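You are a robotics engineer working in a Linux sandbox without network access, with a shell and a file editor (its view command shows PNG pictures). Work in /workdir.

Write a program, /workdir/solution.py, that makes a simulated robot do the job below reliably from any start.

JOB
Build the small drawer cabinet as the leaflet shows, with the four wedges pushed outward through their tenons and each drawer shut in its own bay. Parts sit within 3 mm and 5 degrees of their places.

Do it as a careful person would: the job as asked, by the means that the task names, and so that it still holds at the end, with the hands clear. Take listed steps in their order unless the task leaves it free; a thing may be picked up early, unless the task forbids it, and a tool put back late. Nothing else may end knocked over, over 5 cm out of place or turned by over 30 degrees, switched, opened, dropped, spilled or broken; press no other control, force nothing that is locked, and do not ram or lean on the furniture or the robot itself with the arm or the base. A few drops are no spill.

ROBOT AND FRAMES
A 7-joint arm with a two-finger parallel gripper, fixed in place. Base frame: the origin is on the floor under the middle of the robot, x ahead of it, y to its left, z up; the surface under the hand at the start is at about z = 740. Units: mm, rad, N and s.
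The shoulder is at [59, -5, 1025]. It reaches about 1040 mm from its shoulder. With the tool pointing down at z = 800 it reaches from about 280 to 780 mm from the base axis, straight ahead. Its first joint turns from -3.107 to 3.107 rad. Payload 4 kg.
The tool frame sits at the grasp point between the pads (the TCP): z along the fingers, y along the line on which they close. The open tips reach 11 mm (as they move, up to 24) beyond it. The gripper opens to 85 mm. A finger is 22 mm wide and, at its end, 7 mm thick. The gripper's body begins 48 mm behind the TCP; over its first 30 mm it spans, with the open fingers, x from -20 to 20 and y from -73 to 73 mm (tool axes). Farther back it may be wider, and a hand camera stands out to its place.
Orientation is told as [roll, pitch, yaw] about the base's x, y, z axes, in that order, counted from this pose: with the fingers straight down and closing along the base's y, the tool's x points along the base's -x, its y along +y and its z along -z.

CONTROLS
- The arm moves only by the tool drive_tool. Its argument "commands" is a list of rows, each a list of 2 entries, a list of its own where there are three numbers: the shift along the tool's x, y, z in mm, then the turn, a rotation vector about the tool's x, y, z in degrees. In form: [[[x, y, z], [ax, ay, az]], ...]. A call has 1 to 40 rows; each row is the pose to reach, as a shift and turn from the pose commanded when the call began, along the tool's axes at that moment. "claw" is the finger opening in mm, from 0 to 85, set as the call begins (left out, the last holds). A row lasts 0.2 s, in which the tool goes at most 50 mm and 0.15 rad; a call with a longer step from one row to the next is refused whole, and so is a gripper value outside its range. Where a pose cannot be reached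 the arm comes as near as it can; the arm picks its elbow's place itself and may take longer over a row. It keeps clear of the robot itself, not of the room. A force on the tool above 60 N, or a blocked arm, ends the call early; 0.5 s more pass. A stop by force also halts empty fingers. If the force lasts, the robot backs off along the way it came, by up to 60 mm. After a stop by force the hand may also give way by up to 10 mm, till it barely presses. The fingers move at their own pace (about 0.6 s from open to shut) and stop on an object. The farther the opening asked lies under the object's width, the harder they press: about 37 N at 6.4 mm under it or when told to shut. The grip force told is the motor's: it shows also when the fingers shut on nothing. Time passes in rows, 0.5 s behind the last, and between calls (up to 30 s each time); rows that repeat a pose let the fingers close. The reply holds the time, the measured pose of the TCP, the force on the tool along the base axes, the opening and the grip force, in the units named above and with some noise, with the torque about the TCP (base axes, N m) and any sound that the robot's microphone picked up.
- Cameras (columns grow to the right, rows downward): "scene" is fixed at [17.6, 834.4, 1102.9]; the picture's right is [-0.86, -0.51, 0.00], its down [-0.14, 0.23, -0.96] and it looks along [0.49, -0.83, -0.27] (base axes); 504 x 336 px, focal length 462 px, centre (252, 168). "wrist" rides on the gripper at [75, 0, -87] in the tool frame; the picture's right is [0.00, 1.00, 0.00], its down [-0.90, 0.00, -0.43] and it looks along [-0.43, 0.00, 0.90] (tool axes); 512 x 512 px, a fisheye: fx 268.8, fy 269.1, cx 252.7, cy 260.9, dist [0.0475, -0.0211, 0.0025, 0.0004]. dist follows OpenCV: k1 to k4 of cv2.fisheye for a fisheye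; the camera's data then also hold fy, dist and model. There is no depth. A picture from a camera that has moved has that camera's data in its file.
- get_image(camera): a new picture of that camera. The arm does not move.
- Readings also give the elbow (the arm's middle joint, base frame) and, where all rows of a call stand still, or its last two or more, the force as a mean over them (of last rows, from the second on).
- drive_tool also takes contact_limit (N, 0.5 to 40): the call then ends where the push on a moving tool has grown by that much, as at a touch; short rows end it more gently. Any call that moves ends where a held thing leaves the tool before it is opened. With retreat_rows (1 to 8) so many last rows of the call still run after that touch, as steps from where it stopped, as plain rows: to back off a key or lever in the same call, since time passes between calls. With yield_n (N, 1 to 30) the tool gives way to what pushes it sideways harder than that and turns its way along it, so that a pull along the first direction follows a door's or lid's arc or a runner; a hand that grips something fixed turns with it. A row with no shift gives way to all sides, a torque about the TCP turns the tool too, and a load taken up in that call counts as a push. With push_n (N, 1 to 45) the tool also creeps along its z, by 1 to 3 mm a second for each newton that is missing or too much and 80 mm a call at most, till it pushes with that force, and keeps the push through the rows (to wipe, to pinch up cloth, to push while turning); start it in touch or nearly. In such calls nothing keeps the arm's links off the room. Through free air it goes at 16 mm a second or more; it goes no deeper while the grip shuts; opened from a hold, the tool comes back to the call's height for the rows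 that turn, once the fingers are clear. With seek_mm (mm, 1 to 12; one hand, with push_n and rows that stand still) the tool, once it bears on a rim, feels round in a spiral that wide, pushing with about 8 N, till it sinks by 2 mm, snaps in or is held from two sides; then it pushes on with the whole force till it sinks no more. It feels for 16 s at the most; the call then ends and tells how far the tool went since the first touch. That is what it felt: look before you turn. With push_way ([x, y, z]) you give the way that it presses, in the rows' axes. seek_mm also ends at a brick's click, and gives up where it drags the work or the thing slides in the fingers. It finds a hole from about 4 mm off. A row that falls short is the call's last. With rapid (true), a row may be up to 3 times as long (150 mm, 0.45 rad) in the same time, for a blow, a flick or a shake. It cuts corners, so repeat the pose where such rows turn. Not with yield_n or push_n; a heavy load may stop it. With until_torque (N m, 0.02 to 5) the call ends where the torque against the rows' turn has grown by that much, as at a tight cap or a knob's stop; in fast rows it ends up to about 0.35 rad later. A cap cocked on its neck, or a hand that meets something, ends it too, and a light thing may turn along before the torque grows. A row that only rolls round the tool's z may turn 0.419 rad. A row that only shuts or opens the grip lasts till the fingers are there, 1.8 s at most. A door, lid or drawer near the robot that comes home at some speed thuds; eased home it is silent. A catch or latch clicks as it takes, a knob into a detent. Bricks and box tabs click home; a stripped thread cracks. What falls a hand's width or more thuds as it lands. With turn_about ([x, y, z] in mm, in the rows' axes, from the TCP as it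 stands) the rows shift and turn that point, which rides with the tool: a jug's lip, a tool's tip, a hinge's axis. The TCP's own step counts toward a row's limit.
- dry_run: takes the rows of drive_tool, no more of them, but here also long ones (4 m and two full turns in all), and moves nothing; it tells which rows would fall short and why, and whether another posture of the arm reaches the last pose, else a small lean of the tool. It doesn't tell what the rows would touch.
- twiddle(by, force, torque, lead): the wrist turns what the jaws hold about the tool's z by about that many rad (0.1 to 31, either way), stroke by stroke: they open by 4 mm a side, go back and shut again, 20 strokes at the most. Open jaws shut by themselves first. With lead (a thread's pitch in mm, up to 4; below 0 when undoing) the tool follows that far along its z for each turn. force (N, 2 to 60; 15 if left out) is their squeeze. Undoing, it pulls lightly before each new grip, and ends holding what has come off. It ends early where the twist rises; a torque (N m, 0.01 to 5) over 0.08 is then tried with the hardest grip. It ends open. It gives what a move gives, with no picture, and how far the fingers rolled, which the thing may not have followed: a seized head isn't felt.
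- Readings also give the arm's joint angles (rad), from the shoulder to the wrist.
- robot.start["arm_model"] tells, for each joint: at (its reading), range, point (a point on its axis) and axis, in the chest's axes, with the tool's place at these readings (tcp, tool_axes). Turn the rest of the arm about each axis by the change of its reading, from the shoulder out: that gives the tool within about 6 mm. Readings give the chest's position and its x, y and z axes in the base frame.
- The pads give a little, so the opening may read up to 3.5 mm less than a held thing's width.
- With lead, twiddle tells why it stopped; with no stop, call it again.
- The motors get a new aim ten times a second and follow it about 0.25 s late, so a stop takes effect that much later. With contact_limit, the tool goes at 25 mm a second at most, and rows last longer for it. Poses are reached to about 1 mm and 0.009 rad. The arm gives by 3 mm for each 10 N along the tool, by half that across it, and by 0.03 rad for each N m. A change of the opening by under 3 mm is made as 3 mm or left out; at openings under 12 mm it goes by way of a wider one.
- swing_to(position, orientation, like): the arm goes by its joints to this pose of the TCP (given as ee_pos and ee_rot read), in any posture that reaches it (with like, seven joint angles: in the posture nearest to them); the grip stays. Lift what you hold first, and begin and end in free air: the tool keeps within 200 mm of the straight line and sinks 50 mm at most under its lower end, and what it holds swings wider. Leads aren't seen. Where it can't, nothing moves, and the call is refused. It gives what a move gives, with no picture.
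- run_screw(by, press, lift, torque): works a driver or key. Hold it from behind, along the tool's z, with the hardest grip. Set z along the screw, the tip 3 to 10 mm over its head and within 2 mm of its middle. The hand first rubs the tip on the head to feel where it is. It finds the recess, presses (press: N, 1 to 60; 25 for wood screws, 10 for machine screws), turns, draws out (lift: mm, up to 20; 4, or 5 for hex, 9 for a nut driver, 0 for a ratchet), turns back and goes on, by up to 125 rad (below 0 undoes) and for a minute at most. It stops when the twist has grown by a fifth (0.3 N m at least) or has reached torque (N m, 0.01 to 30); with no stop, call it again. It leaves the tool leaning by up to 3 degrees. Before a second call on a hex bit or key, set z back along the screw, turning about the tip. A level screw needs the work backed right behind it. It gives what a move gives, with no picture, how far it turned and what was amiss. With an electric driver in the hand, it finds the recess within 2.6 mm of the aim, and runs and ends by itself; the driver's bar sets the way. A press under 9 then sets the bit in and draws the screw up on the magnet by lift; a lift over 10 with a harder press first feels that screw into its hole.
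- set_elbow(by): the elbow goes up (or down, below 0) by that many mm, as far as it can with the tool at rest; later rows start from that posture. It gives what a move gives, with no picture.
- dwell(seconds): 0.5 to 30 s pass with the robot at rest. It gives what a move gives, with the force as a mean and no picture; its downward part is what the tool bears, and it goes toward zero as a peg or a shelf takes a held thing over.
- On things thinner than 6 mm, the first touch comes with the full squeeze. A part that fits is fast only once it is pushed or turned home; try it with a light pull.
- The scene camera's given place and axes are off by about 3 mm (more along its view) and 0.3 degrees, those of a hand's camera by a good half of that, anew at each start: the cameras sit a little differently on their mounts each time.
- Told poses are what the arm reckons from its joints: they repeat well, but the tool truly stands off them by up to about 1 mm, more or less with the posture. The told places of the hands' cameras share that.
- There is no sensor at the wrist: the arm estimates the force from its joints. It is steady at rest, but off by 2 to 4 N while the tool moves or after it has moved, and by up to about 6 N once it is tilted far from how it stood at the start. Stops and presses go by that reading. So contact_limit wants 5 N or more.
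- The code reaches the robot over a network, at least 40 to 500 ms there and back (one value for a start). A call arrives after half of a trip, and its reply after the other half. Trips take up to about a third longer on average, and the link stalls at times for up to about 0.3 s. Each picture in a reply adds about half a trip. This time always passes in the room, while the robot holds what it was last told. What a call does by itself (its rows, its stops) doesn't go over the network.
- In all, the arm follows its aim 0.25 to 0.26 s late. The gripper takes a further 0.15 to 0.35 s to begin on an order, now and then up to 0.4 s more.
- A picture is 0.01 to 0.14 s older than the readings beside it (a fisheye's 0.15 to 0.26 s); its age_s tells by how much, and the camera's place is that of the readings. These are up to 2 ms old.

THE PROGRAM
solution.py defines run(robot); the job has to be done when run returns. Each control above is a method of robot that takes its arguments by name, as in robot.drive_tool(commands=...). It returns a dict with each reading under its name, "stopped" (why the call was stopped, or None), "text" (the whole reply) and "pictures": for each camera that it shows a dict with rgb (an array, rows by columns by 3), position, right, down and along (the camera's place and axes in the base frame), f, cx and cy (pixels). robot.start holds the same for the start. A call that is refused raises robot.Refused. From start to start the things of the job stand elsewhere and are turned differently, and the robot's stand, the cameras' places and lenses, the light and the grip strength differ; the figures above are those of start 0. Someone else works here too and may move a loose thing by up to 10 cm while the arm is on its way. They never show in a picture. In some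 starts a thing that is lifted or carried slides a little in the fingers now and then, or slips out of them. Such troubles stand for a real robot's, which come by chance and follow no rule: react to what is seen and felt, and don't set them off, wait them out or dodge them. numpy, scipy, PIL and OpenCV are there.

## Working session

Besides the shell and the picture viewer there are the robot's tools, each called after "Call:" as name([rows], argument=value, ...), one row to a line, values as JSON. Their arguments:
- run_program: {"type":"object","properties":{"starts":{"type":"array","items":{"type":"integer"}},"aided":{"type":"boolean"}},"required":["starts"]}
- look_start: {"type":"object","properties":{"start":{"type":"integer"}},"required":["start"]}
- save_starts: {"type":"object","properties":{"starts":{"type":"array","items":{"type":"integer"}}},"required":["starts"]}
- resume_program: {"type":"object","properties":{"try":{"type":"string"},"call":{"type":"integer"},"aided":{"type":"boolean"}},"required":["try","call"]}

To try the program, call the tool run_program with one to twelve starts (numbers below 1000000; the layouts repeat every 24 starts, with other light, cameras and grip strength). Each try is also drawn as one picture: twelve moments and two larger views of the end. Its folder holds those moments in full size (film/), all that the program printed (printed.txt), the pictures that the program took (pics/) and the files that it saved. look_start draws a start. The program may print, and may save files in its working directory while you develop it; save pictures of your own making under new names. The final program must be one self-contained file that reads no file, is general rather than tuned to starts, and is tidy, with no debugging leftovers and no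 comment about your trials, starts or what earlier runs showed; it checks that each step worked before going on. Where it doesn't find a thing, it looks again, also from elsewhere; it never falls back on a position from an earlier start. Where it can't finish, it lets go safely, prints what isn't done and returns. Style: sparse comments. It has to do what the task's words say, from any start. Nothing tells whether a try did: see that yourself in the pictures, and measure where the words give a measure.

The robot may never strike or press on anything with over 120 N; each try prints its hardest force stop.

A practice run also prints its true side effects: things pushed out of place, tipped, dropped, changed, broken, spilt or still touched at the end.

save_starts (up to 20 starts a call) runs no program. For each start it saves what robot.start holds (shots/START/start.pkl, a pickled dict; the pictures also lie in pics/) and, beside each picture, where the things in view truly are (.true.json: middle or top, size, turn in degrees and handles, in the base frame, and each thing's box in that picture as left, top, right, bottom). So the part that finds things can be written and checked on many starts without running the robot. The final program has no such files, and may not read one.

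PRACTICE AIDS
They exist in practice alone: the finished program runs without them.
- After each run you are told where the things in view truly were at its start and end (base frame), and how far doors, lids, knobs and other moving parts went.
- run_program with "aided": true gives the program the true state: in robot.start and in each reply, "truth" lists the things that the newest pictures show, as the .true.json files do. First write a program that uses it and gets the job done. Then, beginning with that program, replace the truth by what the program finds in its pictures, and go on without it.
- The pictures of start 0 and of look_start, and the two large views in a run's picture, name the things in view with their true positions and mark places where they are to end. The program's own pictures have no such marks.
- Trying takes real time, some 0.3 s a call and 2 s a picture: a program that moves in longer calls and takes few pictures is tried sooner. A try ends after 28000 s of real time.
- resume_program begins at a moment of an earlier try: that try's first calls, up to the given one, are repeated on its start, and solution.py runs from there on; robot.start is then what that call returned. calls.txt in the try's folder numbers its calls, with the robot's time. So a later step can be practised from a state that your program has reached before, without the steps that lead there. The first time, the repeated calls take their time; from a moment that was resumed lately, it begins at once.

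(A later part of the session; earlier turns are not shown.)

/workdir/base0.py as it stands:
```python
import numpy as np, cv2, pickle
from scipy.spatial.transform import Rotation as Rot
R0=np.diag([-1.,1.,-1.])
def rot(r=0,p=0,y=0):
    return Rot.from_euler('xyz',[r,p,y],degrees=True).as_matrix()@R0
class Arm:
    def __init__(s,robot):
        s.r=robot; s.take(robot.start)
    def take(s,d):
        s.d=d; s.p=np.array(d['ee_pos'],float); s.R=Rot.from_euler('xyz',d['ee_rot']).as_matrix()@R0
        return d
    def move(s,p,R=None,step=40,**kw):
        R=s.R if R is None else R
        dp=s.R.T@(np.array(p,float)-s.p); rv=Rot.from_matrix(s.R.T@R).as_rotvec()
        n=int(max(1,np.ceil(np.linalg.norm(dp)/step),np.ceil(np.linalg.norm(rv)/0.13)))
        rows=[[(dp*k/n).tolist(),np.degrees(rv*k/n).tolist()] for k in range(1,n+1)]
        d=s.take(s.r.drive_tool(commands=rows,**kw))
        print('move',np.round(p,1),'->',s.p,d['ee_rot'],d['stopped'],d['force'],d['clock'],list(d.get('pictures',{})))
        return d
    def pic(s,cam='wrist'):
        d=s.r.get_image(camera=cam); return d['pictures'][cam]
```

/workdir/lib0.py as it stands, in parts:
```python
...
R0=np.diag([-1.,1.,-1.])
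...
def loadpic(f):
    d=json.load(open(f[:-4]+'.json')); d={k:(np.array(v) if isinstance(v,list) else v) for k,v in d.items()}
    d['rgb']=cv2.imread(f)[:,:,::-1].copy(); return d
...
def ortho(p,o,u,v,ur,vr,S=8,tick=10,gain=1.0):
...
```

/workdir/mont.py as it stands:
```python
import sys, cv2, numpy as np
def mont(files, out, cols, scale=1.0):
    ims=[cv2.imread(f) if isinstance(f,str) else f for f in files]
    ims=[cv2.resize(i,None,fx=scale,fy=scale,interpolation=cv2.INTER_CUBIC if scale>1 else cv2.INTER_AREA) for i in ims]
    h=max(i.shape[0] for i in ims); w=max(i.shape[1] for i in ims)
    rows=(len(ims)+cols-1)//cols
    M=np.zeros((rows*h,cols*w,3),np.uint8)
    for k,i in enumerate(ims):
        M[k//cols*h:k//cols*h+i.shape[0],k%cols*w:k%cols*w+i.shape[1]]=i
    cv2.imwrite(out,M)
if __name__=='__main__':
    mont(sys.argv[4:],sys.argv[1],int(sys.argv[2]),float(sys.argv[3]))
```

View /workdir/tmp/a.png

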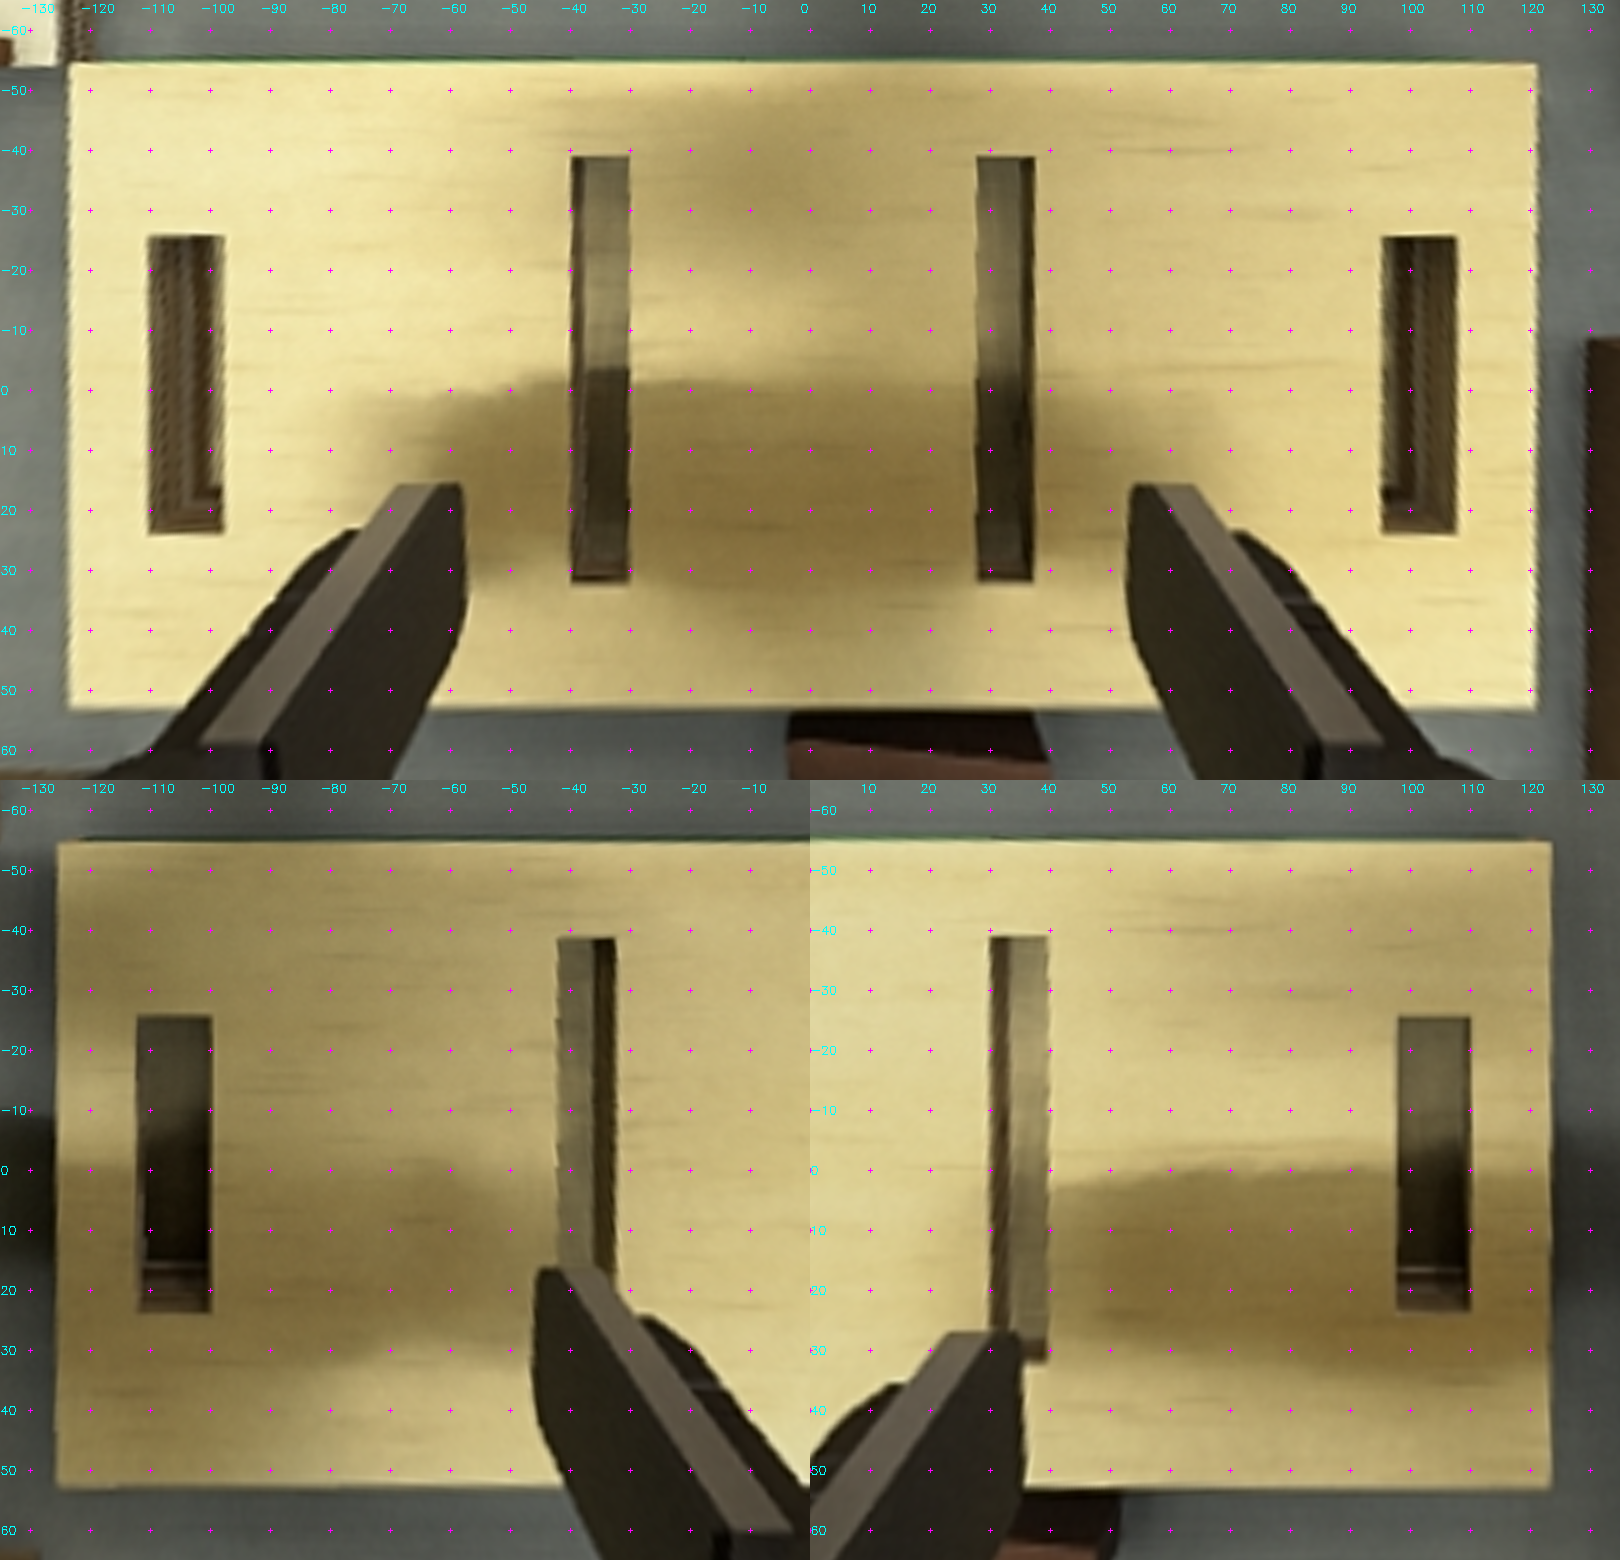

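```bash
cd /workdir; cat base0.py > solution.py; cat >> solution.py <<'E'
def run(robot):
    a=Arm(robot)
    def claw(w):
        d=a.take(robot.drive_tool(commands=[[[0,0,0],[0,0,0]]],claw=w)); print('claw',w,d['finger_gap'],d['grasp_force'],d['clock'])
    def s(name):
        robot.dwell(seconds=0.5); a.pic('scene'); print('PIC',name)
    C=np.array([160,595,0.])
    Y=-59.2
    a.move([450,0,1080],rot()); a.move([400,350,1080],rot(0,0,30))
    a.move(C+[0,0,970],rot(0,0,Y+90)); s('side85')
    a.move(C+[0,0,970],rot(0,0,Y+180)); s('front85')
    claw(58); s('58'); claw(30); s('30'); claw(10); s('10')
    a.move(C+[20,-35,880],rot(0,0,Y+180)); s('10 wrist')
    a.move(C+[20,-35,880],rot(0,0,Y+90)); s('10 wrist side')
    a.move(C+[20,-35,1050],rot(0,0,Y+90))
    a.move([450,350,1050],rot(0,0,0))
    # right side
    claw(30)
    a.move([574,332,1000],rot()); a.move([574,332,935],rot()); a.pic(); claw(0); a.pic()
    a.move([574,332,975],rot(),step=10); a.pic()
    a.move([500,300,1100],rot())
    a.move(C+[0,0,1110],rot(0,0,Y+90)); s('side a')
    a.move(C+[0,0,1110],rot(0,0,Y+30)); s('side b')
    a.move(C+[0,0,1110],rot(0,0,Y)); s('side c')
    a.move(C+[0,0,1110],rot(0,0,Y-30)); s('side d')
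    a.move(C+[0,0,1110],rot(0,0,Y-90)); s('side e')
    a.move([450,300,1100],rot())
    a.move([574,332,975],rot());a.move([574,332,975],rot());a.move([574,332,935],rot(),contact_limit=10); claw(30)
    a.move([574,332,1000],rot()); a.move([574,148,1000],rot())
    a.move([574,148,805],rot()); a.pic(); claw(0); a.pic()
    a.move([574,148,850],rot(),step=10); a.move([500,148,1050],rot())
    a.move([400,350,1050],rot(0,0,30))
    D=np.array([130,645,1085.])
    a.move(D,rot(0,0,Y+90)); s('div a')
    a.move(D,rot(0,0,Y+180)); s('div b')
    a.move([400,350,1050],rot(0,0,30)); a.move([500,148,1050],rot());a.move([574,148,850],rot());a.move([574,148,850],rot())
    a.move([574,148,805],rot(),contact_limit=10); claw(30); a.move([574,148,1000],rot())
    a.move([647,-30,960],rot(0,0,90)); a.pic(); a.move([647,-30,885],rot(0,0,90)); a.pic(); claw(0); a.pic()
    a.move([647,-30,940],rot(0,0,90),step=10); a.move([550,-30,1080],rot(0,0,90)); a.move([380,330,1100],rot(0,0,90))
    a.move(C+[0,0,1110],rot(0,0,Y+90)); s('back a')
    a.move(C+[0,0,1110],rot(0,0,Y+180)); s('back b')
E
```

```text
(no output)
```

Call:
run_program(starts=[0], aided=true)

```text
start 0: the program ran to its end; ended at 124 s after 91 calls; force stops 1, the hardest at 60 N; side effects: kc back is still touched; picture: runs/006_start0/film.png
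truly, at the start (base frame, mm): cabinet plinth middle [522.0, -30.0, 752.0], turned -90.0 degrees; left cabinet side middle [574.0, 382.0, 850.0], turned -90.0 degrees; right cabinet side middle [574.0, 332.0, 850.0], turned -90.0 degrees; white back panel middle [647.0, -30.0, 822.0], turned -90.0 degrees; brown divider middle [574.0, 280.0, 775.0], turned -90.0 degrees; brown divider middle [574.0, 236.0, 775.0], turned -90.0 degrees; brown divider middle [574.0, 192.0, 775.0], turned -90.0 degrees; brown divider middle [574.0, 148.0, 775.0], turned -90.0 degrees; lipped shelf middle [433.0, -275.0, 751.0], turned 92.0 degrees; lipped shelf middle [548.0, -369.0, 751.0], turned 88.0 degrees; crested top board middle [662.0, -288.0, 769.0], turned -91.0 degrees; dark wedge middle [410.0, 36.0, 748.0], turned 96.0 degrees; dark wedge middle [725.0, 121.0, 748.0], turned -51.0 degrees; dark wedge middle [395.0, -30.0, 748.0], turned 23.0 degrees; dark wedge middle [600.0, -9.0, 748.0], turned -88.0 degrees; blue drawer middle [474.0, 407.0, 760.0], turned 176.0 degrees
truly, at the end (base frame, mm): cabinet plinth middle [522.0, -30.0, 752.0], turned -90.0 degrees; left cabinet side middle [574.0, 382.0, 850.0], turned -90.0 degrees; right cabinet side middle [580.0, 235.0, 805.0], turned 91.0 degrees; white back panel middle [159.0, 596.0, 1047.0], turned -59.0 degrees; brown divider middle [573.0, 281.0, 775.0], turned -90.0 degrees; brown divider middle [574.0, 236.0, 775.0], turned -90.0 degrees; brown divider middle [574.0, 196.0, 775.0], turned -90.0 degrees; brown divider middle [574.0, 152.0, 775.0], turned -90.0 degrees; lipped shelf middle [433.0, -275.0, 751.0], turned 92.0 degrees; lipped shelf middle [548.0, -369.0, 751.0], turned 88.0 degrees; crested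 top board middle [662.0, -288.0, 769.0], turned -91.0 degrees; dark wedge middle [410.0, 36.0, 748.0], turned 96.0 degrees; dark wedge middle [395.0, -30.0, 748.0], turned 23.0 degrees; blue drawer middle [474.0, 407.0, 760.0], turned 176.0 degrees; red drawer middle [415.0, 269.0, 760.0], turned 77.0 degrees; yellow drawer middle [438.0, 172.0, 760.0], turned -94.0 degrees
.0, 1.3] 62.1 []
claw 30 30.4 0.1 63.6
move [ 574  332 1000] -> [557.2 324.9 974.8] [0.002, -0.005, 0.012] None [1.4, -1.2, 0.2] 64.5 []
move [ 574  148 1000] -> [574.7 148.7 999.2] [0.0, 0.0, 0.006] None [-0.1, -0.2, -0.3] 67.0 []
move [574 148 805] -> [574.4 148.6 835.1] [0.0, 0.003, -0.004] stopped in row 5: the force on the tool passed its limit at 60 N (the readings are from after the stop); the commanded pose is now the measured one [0.8, -1.6, 2.0] 68.8 []
claw 0 0.0 26.5 70.6
move [574 148 850] -> [573.9 147.8 848.5] [0.0, 0.003, -0.004] None [1.0, -0.3, -0.9] 72.8 []
move [ 500  148 1050] -> [ 499.2  147.2 1051.2] [0.002, -0.002, 0.007] None [-0.2, -1.5, 1.1] 74.7 []
move [ 400  350 1050] -> [ 400.7  350.4 1049.1] [-0.002, 0.0, 0.524] None [0.2, -0.5, 1.0] 76.6 []
move [ 130.  645. 1085.] -> [ 273.9  487.6 1065. ] [-0.003, 0.0, 0.529] None [0.3, -0.4, 0.4] 78.6 []
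PIC div a
move [ 130.  645. 1085.] -> [ 142.8  630.5 1085.8] [-0.002, -0.009, 1.971] None [0.1, -0.8, 0.7] 83.5 []
PIC div b
move [ 400  350 1050] -> [ 398.5  348.6 1049.6] [0.003, 0.0, 0.522] None [1.0, -1.7, 0.1] 88.5 []
move [ 500  148 1050] -> [ 499.5  148.2 1051.5] [-0.003, 0.0, -0.002] None [-1.3, -0.8, 0.7] 91.1 []
move [574 148 850] -> [573.9 147.8 850.2] [-0.001, -0.002, -0.002] None [0.4, -1.3, 0.9] 93.8 []
move [574 148 850] -> [574.9 148.4 850.5] [-0.001, -0.002, -0.002] None [0.7, -1.0, 0.9] 94.7 []
move [574 148 805] -> [574.1 147.7 835.3] [-0.001, 0.0, -0.002] stopped in row 2: the force on the tool changed by as much as was asked; the commanded pose now lies on the row's line, as far along as the tool got [0.1, -0.7, 1.2] 96.5 []
claw 30 30.0 0.0 97.9
move [ 574  148 1000] -> [ 574.5  147.9 1000.2] [-0.001, 0.0, -0.002] None [0.6, -0.6, 0.1] 100.0 []
move [647 -30 960] -> [648.3 -29.6 959.3] [0.0, -0.005, 1.581] None [0.2, -0.4, 0.5] 103.3 []
move [647 -30 885] -> [647.4 -30.8 885.6] [0.003, 0.0, 1.568] None [1.5, -1.4, 1.6] 104.8 []
claw 0 6.1 35.7 106.3
move [647 -30 940] -> [646.6 -29.6 939.9] [0.003, 0.0, 1.567] None [1.0, -0.6, -1.0] 108.9 []
move [ 550  -30 1080] -> [ 549.9  -29.3 1079.9] [0.0, -0.002, 1.569] None [0.7, -0.7, -1.2] 110.6 []
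move [ 380  330 1100] -> [ 379.6  328.6 1097.3] [0.0, 0.005, 1.571] None [-0.8, -0.3, 0.4] 114.1 []
move [ 160.  595. 1110.] -> [ 216.7  525.1 1105.7] [0.002, -0.001, 0.81] None [0.4, -0.8, -0.8] 116.8 []
PIC back a
move [ 160.  595. 1110.] -> [ 159.5  595.6 1109.6] [-0.002, 0.0, 2.103] None [0.1, -0.6, -1.4] 121.9 []
PIC back b
```

```bash
cd /workdir; d=$(ls -d runs/*|tail -1); ls $d/pics/*.png | xargs -n1 basename | tr '\n' ' '; grep -v "None" $d/printed.txt | tr '\n' ';'; F=($d/pics/*scene.png); python3 mont.py tmp/a.png 4 1 ${F[@]:1:20}
```

```text
000_scene.png 000_wrist.png 006_scene.png 010_scene.png 013_scene.png 016_scene.png 019_scene.png 022_scene.png 025_scene.png 032_wrist.png 034_wrist.png 037_wrist.png 041_scene.png 044_scene.png 047_scene.png 050_scene.png 053_scene.png 064_wrist.png 066_wrist.png 074_scene.png 077_scene.png 089_wrist.png 091_wrist.png 093_wrist.png 101_scene.png 104_scene.png PIC side85;PIC front85;claw 58 58.0 0.1 16.2;PIC 58;claw 30 30.0 0.0 19.1;PIC 30;claw 10 10.1 0.1 21.9;PIC 10;PIC 10 wrist;PIC 10 wrist side;claw 30 30.0 0.0 35.9;claw 0 12.0 37.0 40.2;PIC side a;PIC side b;PIC side c;PIC side d;PIC side e;move [574 332 935] -> [556.  325.7 973.3] [0.002, -0.005, 0.012] stopped in row 2: the force on the tool changed by as much as was asked; the commanded pose now lies on the row's line, as far along as the tool got [-0.6, -1.0, 1.3] 62.1 [];claw 30 30.4 0.1 63.6;move [574 148 805] -> [574.4 148.6 835.1] [0.0, 0.003, -0.004] stopped in row 5: the force on the tool passed its limit at 60 N (the readings are from after the stop); the commanded pose is now the measured one [0.8, -1.6, 2.0] 68.8 [];claw 0 0.0 26.5 70.6;PIC div a;PIC div b;move [574 148 805] -> [574.1 147.7 835.3] [-0.001, 0.0, -0.002] stopped in row 2: the force on the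 tool changed by as much as was asked; the commanded pose now lies on the row's line, as far along as the tool got [0.1, -0.7, 1.2] 96.5 [];claw 30 30.0 0.0 97.9;claw 0 6.1 35.7 106.3;PIC back a;PIC back b;
```

View /workdir/tmp/a.png

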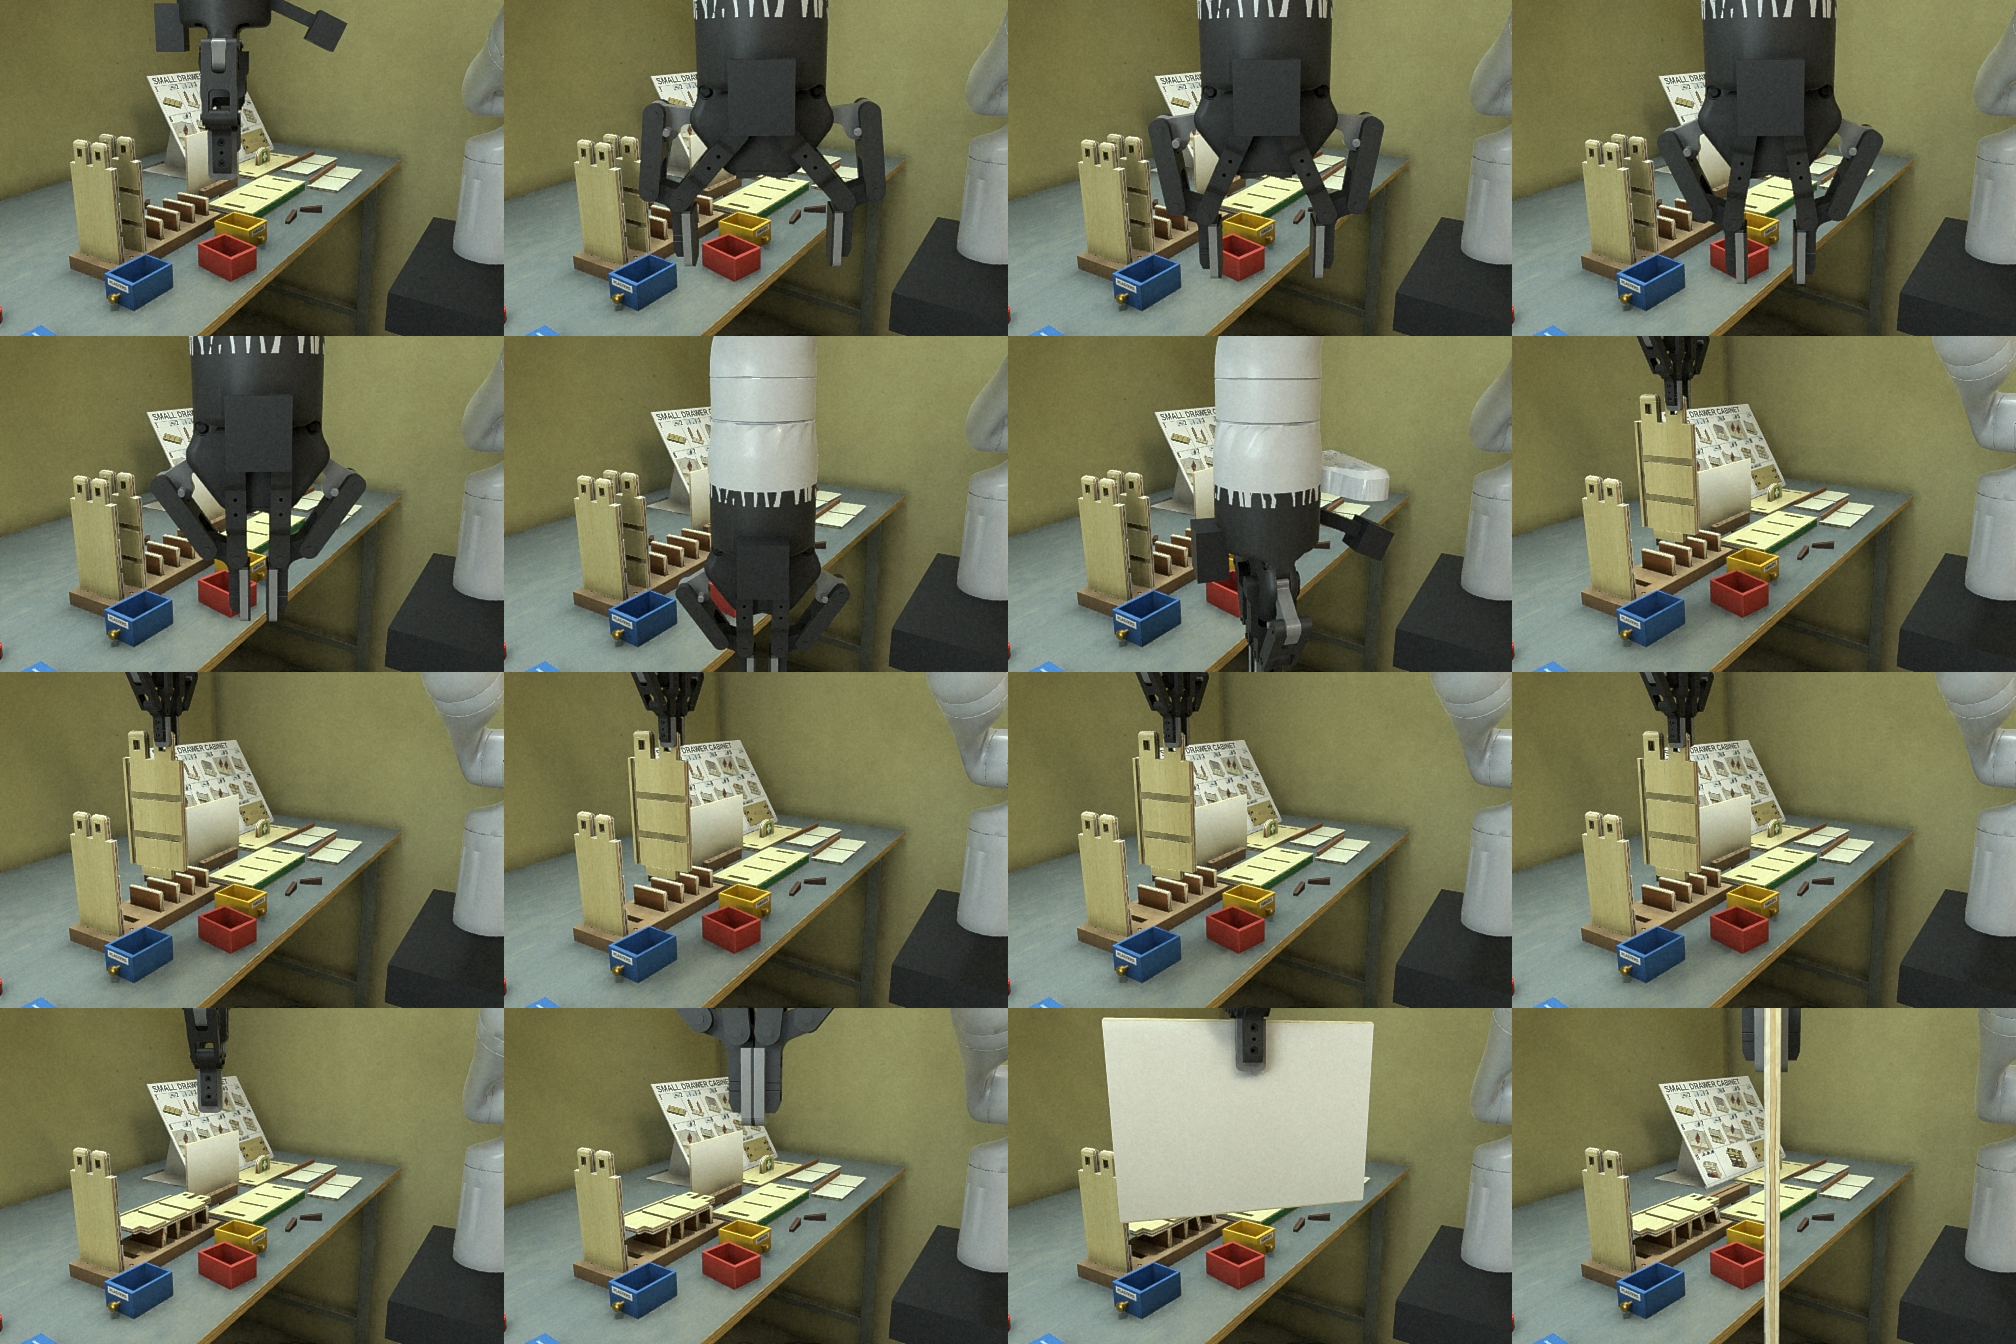

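```bash
cd /workdir; sed -n 18,50p runs/006_start0/printed.txt | cut -c1-200; cat > tmp/v.py <<'E'
import sys; sys.path.insert(0,'.')
from lib0 import *
from mont import mont
L=lambda n,c='scene': loadpic('runs/006_start0/pics/%03d_%s.png'%(n,c))
mont(['runs/006_start0/pics/%03d_wrist.png'%n for n in (32,34,37,89,91,93)],'tmp/a.png',3,1)
E
python3 tmp/v.py
```

```text
move [ 450  350 1050] -> [ 436.5  359.2 1040.6] [-0.002, -0.003, 0.049] None [0.3, -1.7, 1.0] 34.6 []
claw 30 30.0 0.0 35.9
move [ 574  332 1000] -> [ 482.1  347.9 1026. ] [0.007, 0.0, 0.036] None [0.2, -1.3, 1.2] 37.1 []
move [574 332 935] -> [549.6 334.2 957.4] [0.005, -0.007, 0.011] None [0.2, -1.6, -0.2] 38.6 []
claw 0 12.0 37.0 40.2
move [574 332 975] -> [552.3 333.5 958.5] [0.005, -0.005, 0.011] None [-0.9, -0.9, -0.6] 41.4 []
move [ 500  300 1100] -> [ 508.8  304.3 1073.7] [0.005, -0.009, 0.01] None [0.6, -1.0, -0.9] 43.2 []
move [ 160.  595. 1110.] -> [ 435.2  363.  1079.7] [0.004, -0.012, 0.129] None [1.0, -1.2, 0.1] 44.5 []
PIC side a
move [ 160.  595. 1110.] -> [ 433.3  364.1 1079.1] [0.004, -0.014, 0.129] None [1.7, -1.2, -1.0] 47.0 []
PIC side b
move [ 160.  595. 1110.] -> [ 430.6  364.9 1078.6] [0.007, -0.021, 0.12] None [0.7, -0.4, -1.2] 49.4 []
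PIC side c
move [ 160.  595. 1110.] -> [ 429.6  364.3 1078.6] [0.007, -0.021, 0.12] None [0.6, -0.5, -2.0] 51.8 []
PIC side d
move [ 160.  595. 1110.] -> [ 428.3  364.6 1078.3] [0.007, -0.019, 0.112] None [0.7, -1.2, 0.5] 54.2 []
PIC side e
move [ 450  300 1100] -> [ 449.9  299.4 1099.5] [0.002, -0.002, 0.003] None [-1.1, -0.4, -0.9] 56.9 []
move [574 332 975] -> [ 532.5  319.4 1015.4] [0.002, -0.003, 0.003] None [1.1, -1.3, -1.2] 58.4 []
move [574 332 975] -> [ 539.7  320.8 1007.9] [0.002, -0.007, 0.003] None [0.7, -1.3, -0.9] 59.3 []
move [574 332 935] -> [556.  325.7 973.3] [0.002, -0.005, 0.012] stopped in row 2: the force on the tool changed by as much as was asked; the commanded pose now lies on the row's line, as far along as
claw 30 30.4 0.1 63.6
move [ 574  332 1000] -> [557.2 324.9 974.8] [0.002, -0.005, 0.012] None [1.4, -1.2, 0.2] 64.5 []
move [ 574  148 1000] -> [574.7 148.7 999.2] [0.0, 0.0, 0.006] None [-0.1, -0.2, -0.3] 67.0 []
move [574 148 805] -> [574.4 148.6 835.1] [0.0, 0.003, -0.004] stopped in row 5: the force on the tool passed its limit at 60 N (the readings are from after the stop); the commanded pose is now the me
claw 0 0.0 26.5 70.6
move [574 148 850] -> [573.9 147.8 848.5] [0.0, 0.003, -0.004] None [1.0, -0.3, -0.9] 72.8 []
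move [ 500  148 1050] -> [ 499.2  147.2 1051.2] [0.002, -0.002, 0.007] None [-0.2, -1.5, 1.1] 74.7 []
move [ 400  350 1050] -> [ 400.7  350.4 1049.1] [-0.002, 0.0, 0.524] None [0.2, -0.5, 1.0] 76.6 []
move [ 130.  645. 1085.] -> [ 273.9  487.6 1065. ] [-0.003, 0.0, 0.529] None [0.3, -0.4, 0.4] 78.6 []
PIC div a
move [ 130.  645. 1085.] -> [ 142.8  630.5 1085.8] [-0.002, -0.009, 1.971] None [0.1, -0.8, 0.7] 83.5 []
PIC div b
```

View /workdir/tmp/a.png

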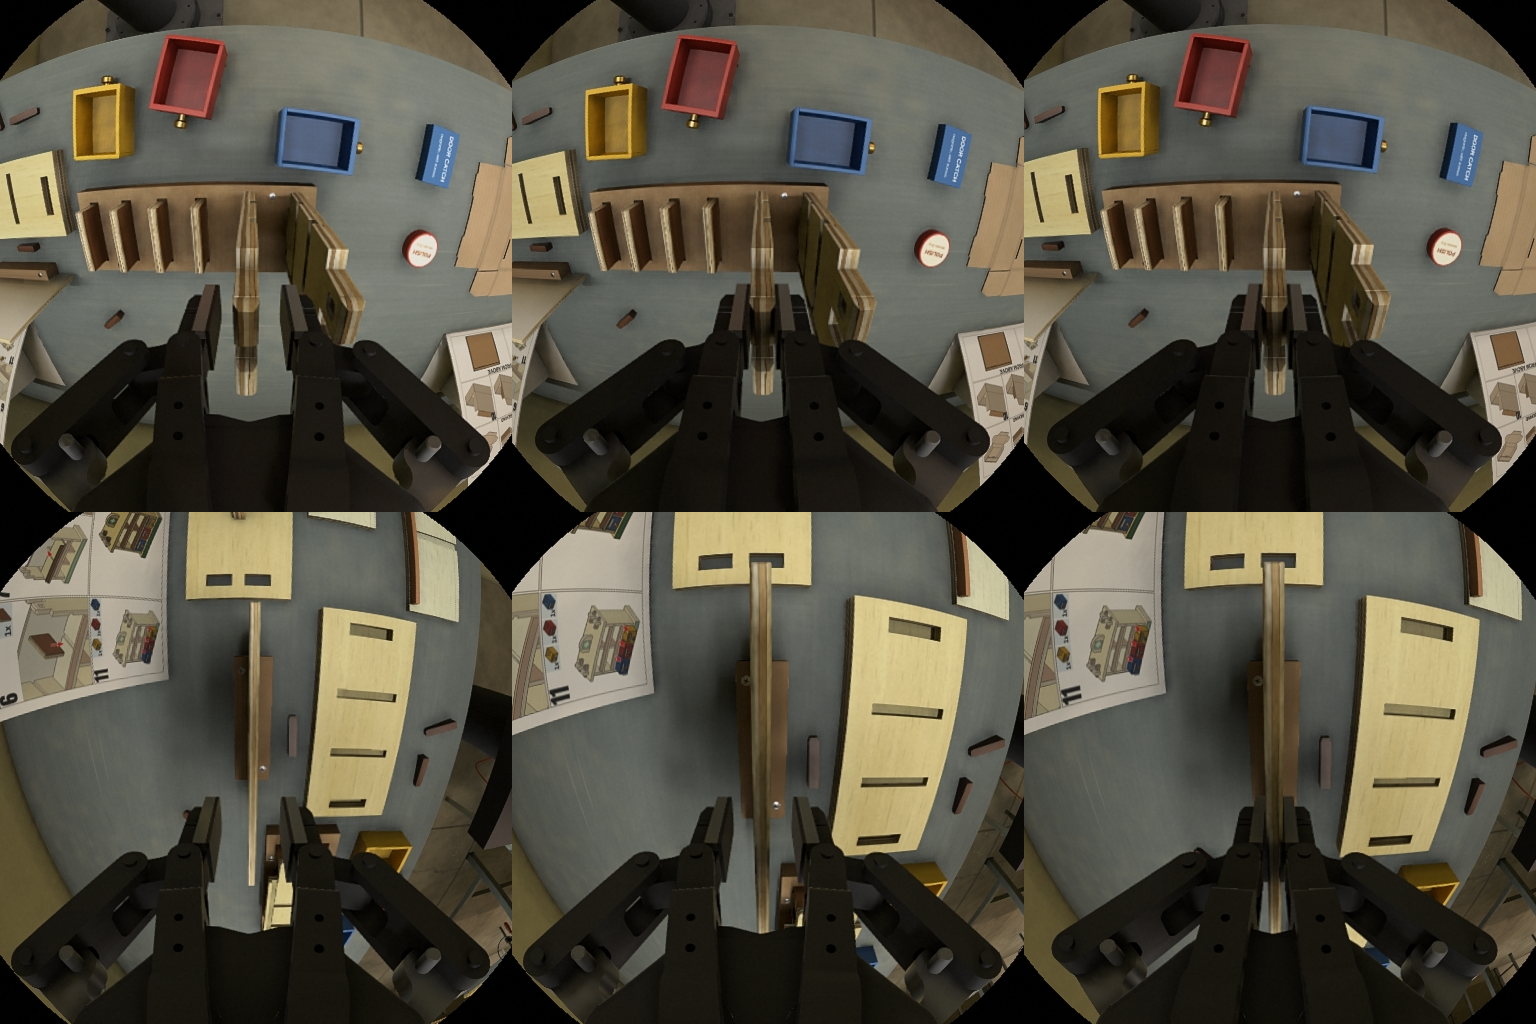

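```bash
cd /workdir; cat > tmp/k.py <<'E'
import sys; sys.path.insert(0,'.')
from lib0 import *
np.set_printoptions(precision=3,suppress=True,linewidth=150)
for s in (0,5):
    d=pickle.load(open(f'shots/{s}/start.pkl','rb')); m=d['arm_model']
    P=np.array(m['point']);A=np.array(m['axis']);t=np.array(m['tcp']);T=np.array(m['tool_axes']).T
    for i in range(7):
        R=Rot.from_rotvec(-A[i]/np.linalg.norm(A[i])*m['at'][i]).as_matrix()
        P[i+1:]=(P[i+1:]-P[i])@R.T+P[i]; A[i+1:]=A[i+1:]@R.T; t=R@(t-P[i])+P[i]; T=R@T
    print(np.c_[P,A]);print(t);print(T)
E
python3 tmp/k.py
cat > tmp/v.py <<'E'
import sys; sys.path.insert(0,'.')
from lib0 import *
from mont import mont
L=lambda n,c='scene': loadpic('runs/006_start0/pics/%03d_%s.png'%(n,c))
import re
mv=[l for l in open('runs/006_start0/printed.txt') if l.startswith('move')]
print(''.join(mv[2:8]))
E
python3 tmp/v.py
```

```text
[[  60.       0.    -128.4      0.       0.       1.   ]
 [  60.005   -5.385    0.      -0.       1.       0.   ]
 [  60.029  -11.722  210.362    0.      -0.      -1.   ]
 [  59.94    -5.402  420.783   -0.       1.       0.   ]
 [  59.975    0.974  629.211    0.      -0.      -1.   ]
 [  59.926    1.133  735.234   -0.       1.       0.   ]
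 [  60.023    1.296  902.734    0.       0.      -1.   ]]
[  60.091    1.311 1044.735]
[[-1.  0. -0.]
 [-0. -1. -0.]
 [-0. -0.  1.]]
[[  60.       0.    -128.4      0.       0.       1.   ]
 [  59.97    -5.374    0.      -0.       1.       0.   ]
 [  60.045  -11.75   210.41    -0.       0.      -1.   ]
 [  60.027   -5.34   420.815   -0.       1.      -0.   ]
 [  60.054    1.055  629.248   -0.      -0.      -1.   ]
 [  60.127    1.314  735.204   -0.       1.      -0.   ]
 [  60.16     1.398  902.604   -0.       0.      -1.   ]]
[  60.174    1.356 1044.704]
[[-1.  0.  0.]
 [-0. -1. -0.]
 [ 0. -0.  1.]]
move [160. 595. 970.] -> [ 240.2  512.2 1005.3] [0.002, -0.005, 0.536] None [-0.2, -1.6, 0.4] 7.8 []
move [160. 595. 970.] -> [159.9 595.4 970.2] [0.005, 0.004, 2.104] None [0.8, 0.0, 1.1] 13.4 []
move [180. 560. 880.] -> [179.9 560.3 880.7] [0.0, -0.003, 2.103] None [1.3, -1.0, -0.2] 24.7 []
move [180. 560. 880.] -> [180.3 560.6 879.4] [0.0, -0.005, 0.803] None [0.4, -1.6, -0.8] 29.4 []
move [ 180.  560. 1050.] -> [180.2 560.4 882.6] [0.0, -0.005, 0.796] None [0.6, -0.7, 0.1] 31.8 []
move [ 450  350 1050] -> [ 436.5  359.2 1040.6] [-0.002, -0.003, 0.049] None [0.3, -1.7, 1.0] 34.6 []
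```

```bash
cd /workdir; cat > tmp/v.py <<'E'
import sys; sys.path.insert(0,'.')
from lib0 import *
from mont import mont
L=lambda n,c='scene': loadpic('runs/006_start0/pics/%03d_%s.png'%(n,c))
def R(y): return Rot.from_euler('z',y).as_matrix()@R0
ims=[]
for n in (10,13,16,19):
    r=R(2.104); ims.append(ortho(L(n),[159.9,595.4,970.2],r[:,1],r[:,2],(-10,90),(-125,35),5,gain=1.8))
a=np.hstack(ims)
r=R(0.803); b=ortho(L(25),[180.3,560.6,879.4],r[:,0],r[:,2],(-110,110),(-220,10),4,20,gain=1.8)
r=R(0.536); c=ortho(L(6),[240.2,512.2,1005.3],r[:,0],r[:,2],(-110,110),(-190,40),4,20,gain=1.8)
b=np.hstack([b,c]); b=np.pad(b,((0,0),(0,2000-b.shape[1]),(0,0)))
cv2.imwrite('tmp/a.png',np.vstack([a,b]))
E
python3 tmp/v.py
```

```text
(no output)
```

View /workdir/tmp/a.png

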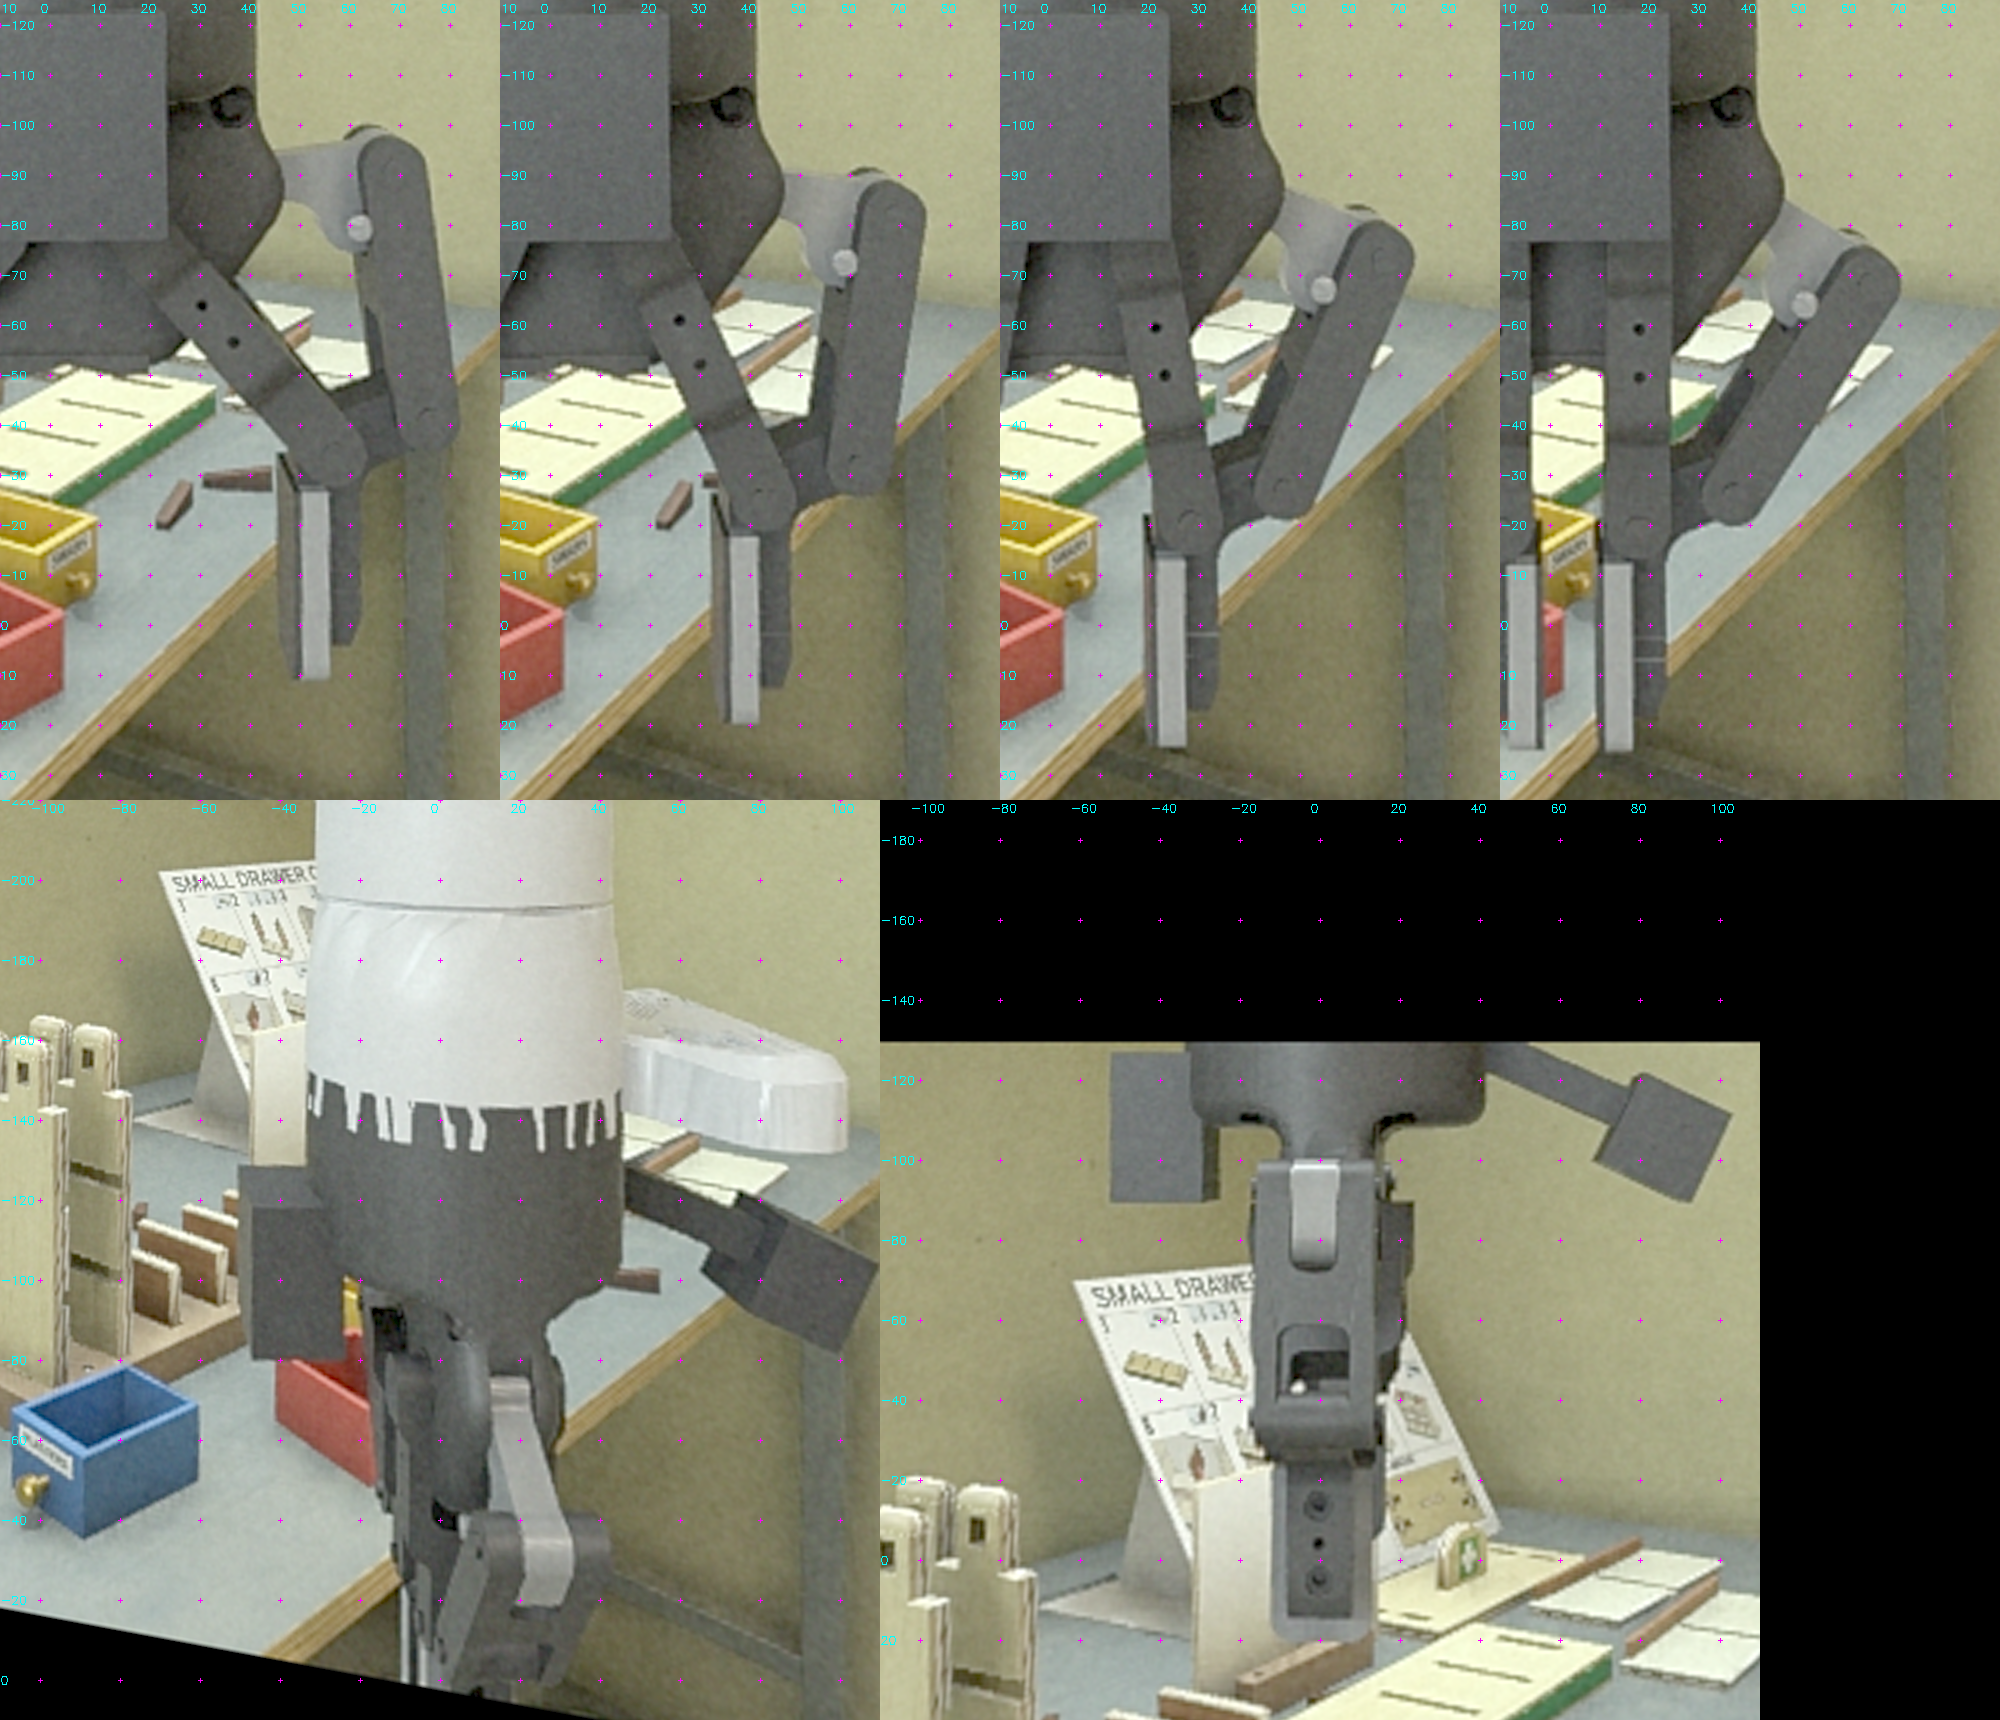

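```bash
cd /workdir; python3 mont.py tmp/b.png 4 0.9 $(for i in 12 13 14 15 16 17 18 19 20 21 22 23; do echo shots/$i/pics/000_wrist.png; done); python3 -c "
import pickle
for s in range(24):
    d=pickle.load(open(f'shots/{s}/start.pkl','rb')); w=d['pictures']['wrist']; print(s,w['f'],w['fy'],w['cx'],w['cy'],w['dist'],d['chest position'],d['pictures']['scene']['f'])
" | head -8
```

```text
0 268.8 269.1 252.7 260.9 [ 0.0475 -0.0211  0.0025  0.0004] [0.2, 0.1, 1024.9] 461.6
1 268.8 269.1 252.7 260.9 [ 0.0475 -0.0211  0.0025  0.0004] [-0.0, 0.0, 1024.8] 457.7
2 268.8 269.1 252.7 260.9 [ 0.0475 -0.0211  0.0025  0.0004] [-0.0, 0.1, 1024.7] 461.6
3 268.8 269.1 252.7 260.9 [ 0.0475 -0.0211  0.0025  0.0004] [-0.1, 0.1, 1024.8] 461.6
4 268.8 269.1 252.7 260.9 [ 0.0475 -0.0211  0.0025  0.0004] [-0.1, -0.2, 1024.8] 461.6
5 268.8 269.1 252.7 260.9 [ 0.0475 -0.0211  0.0025  0.0004] [0.1, -0.1, 1024.7] 461.6
6 268.8 269.1 252.7 260.9 [ 0.0475 -0.0211  0.0025  0.0004] [0.0, 0.0, 1024.7] 452.9
7 268.8 269.1 252.7 260.9 [ 0.0475 -0.0211  0.0025  0.0004] [0.0, 0.1, 1024.8] 461.6
```

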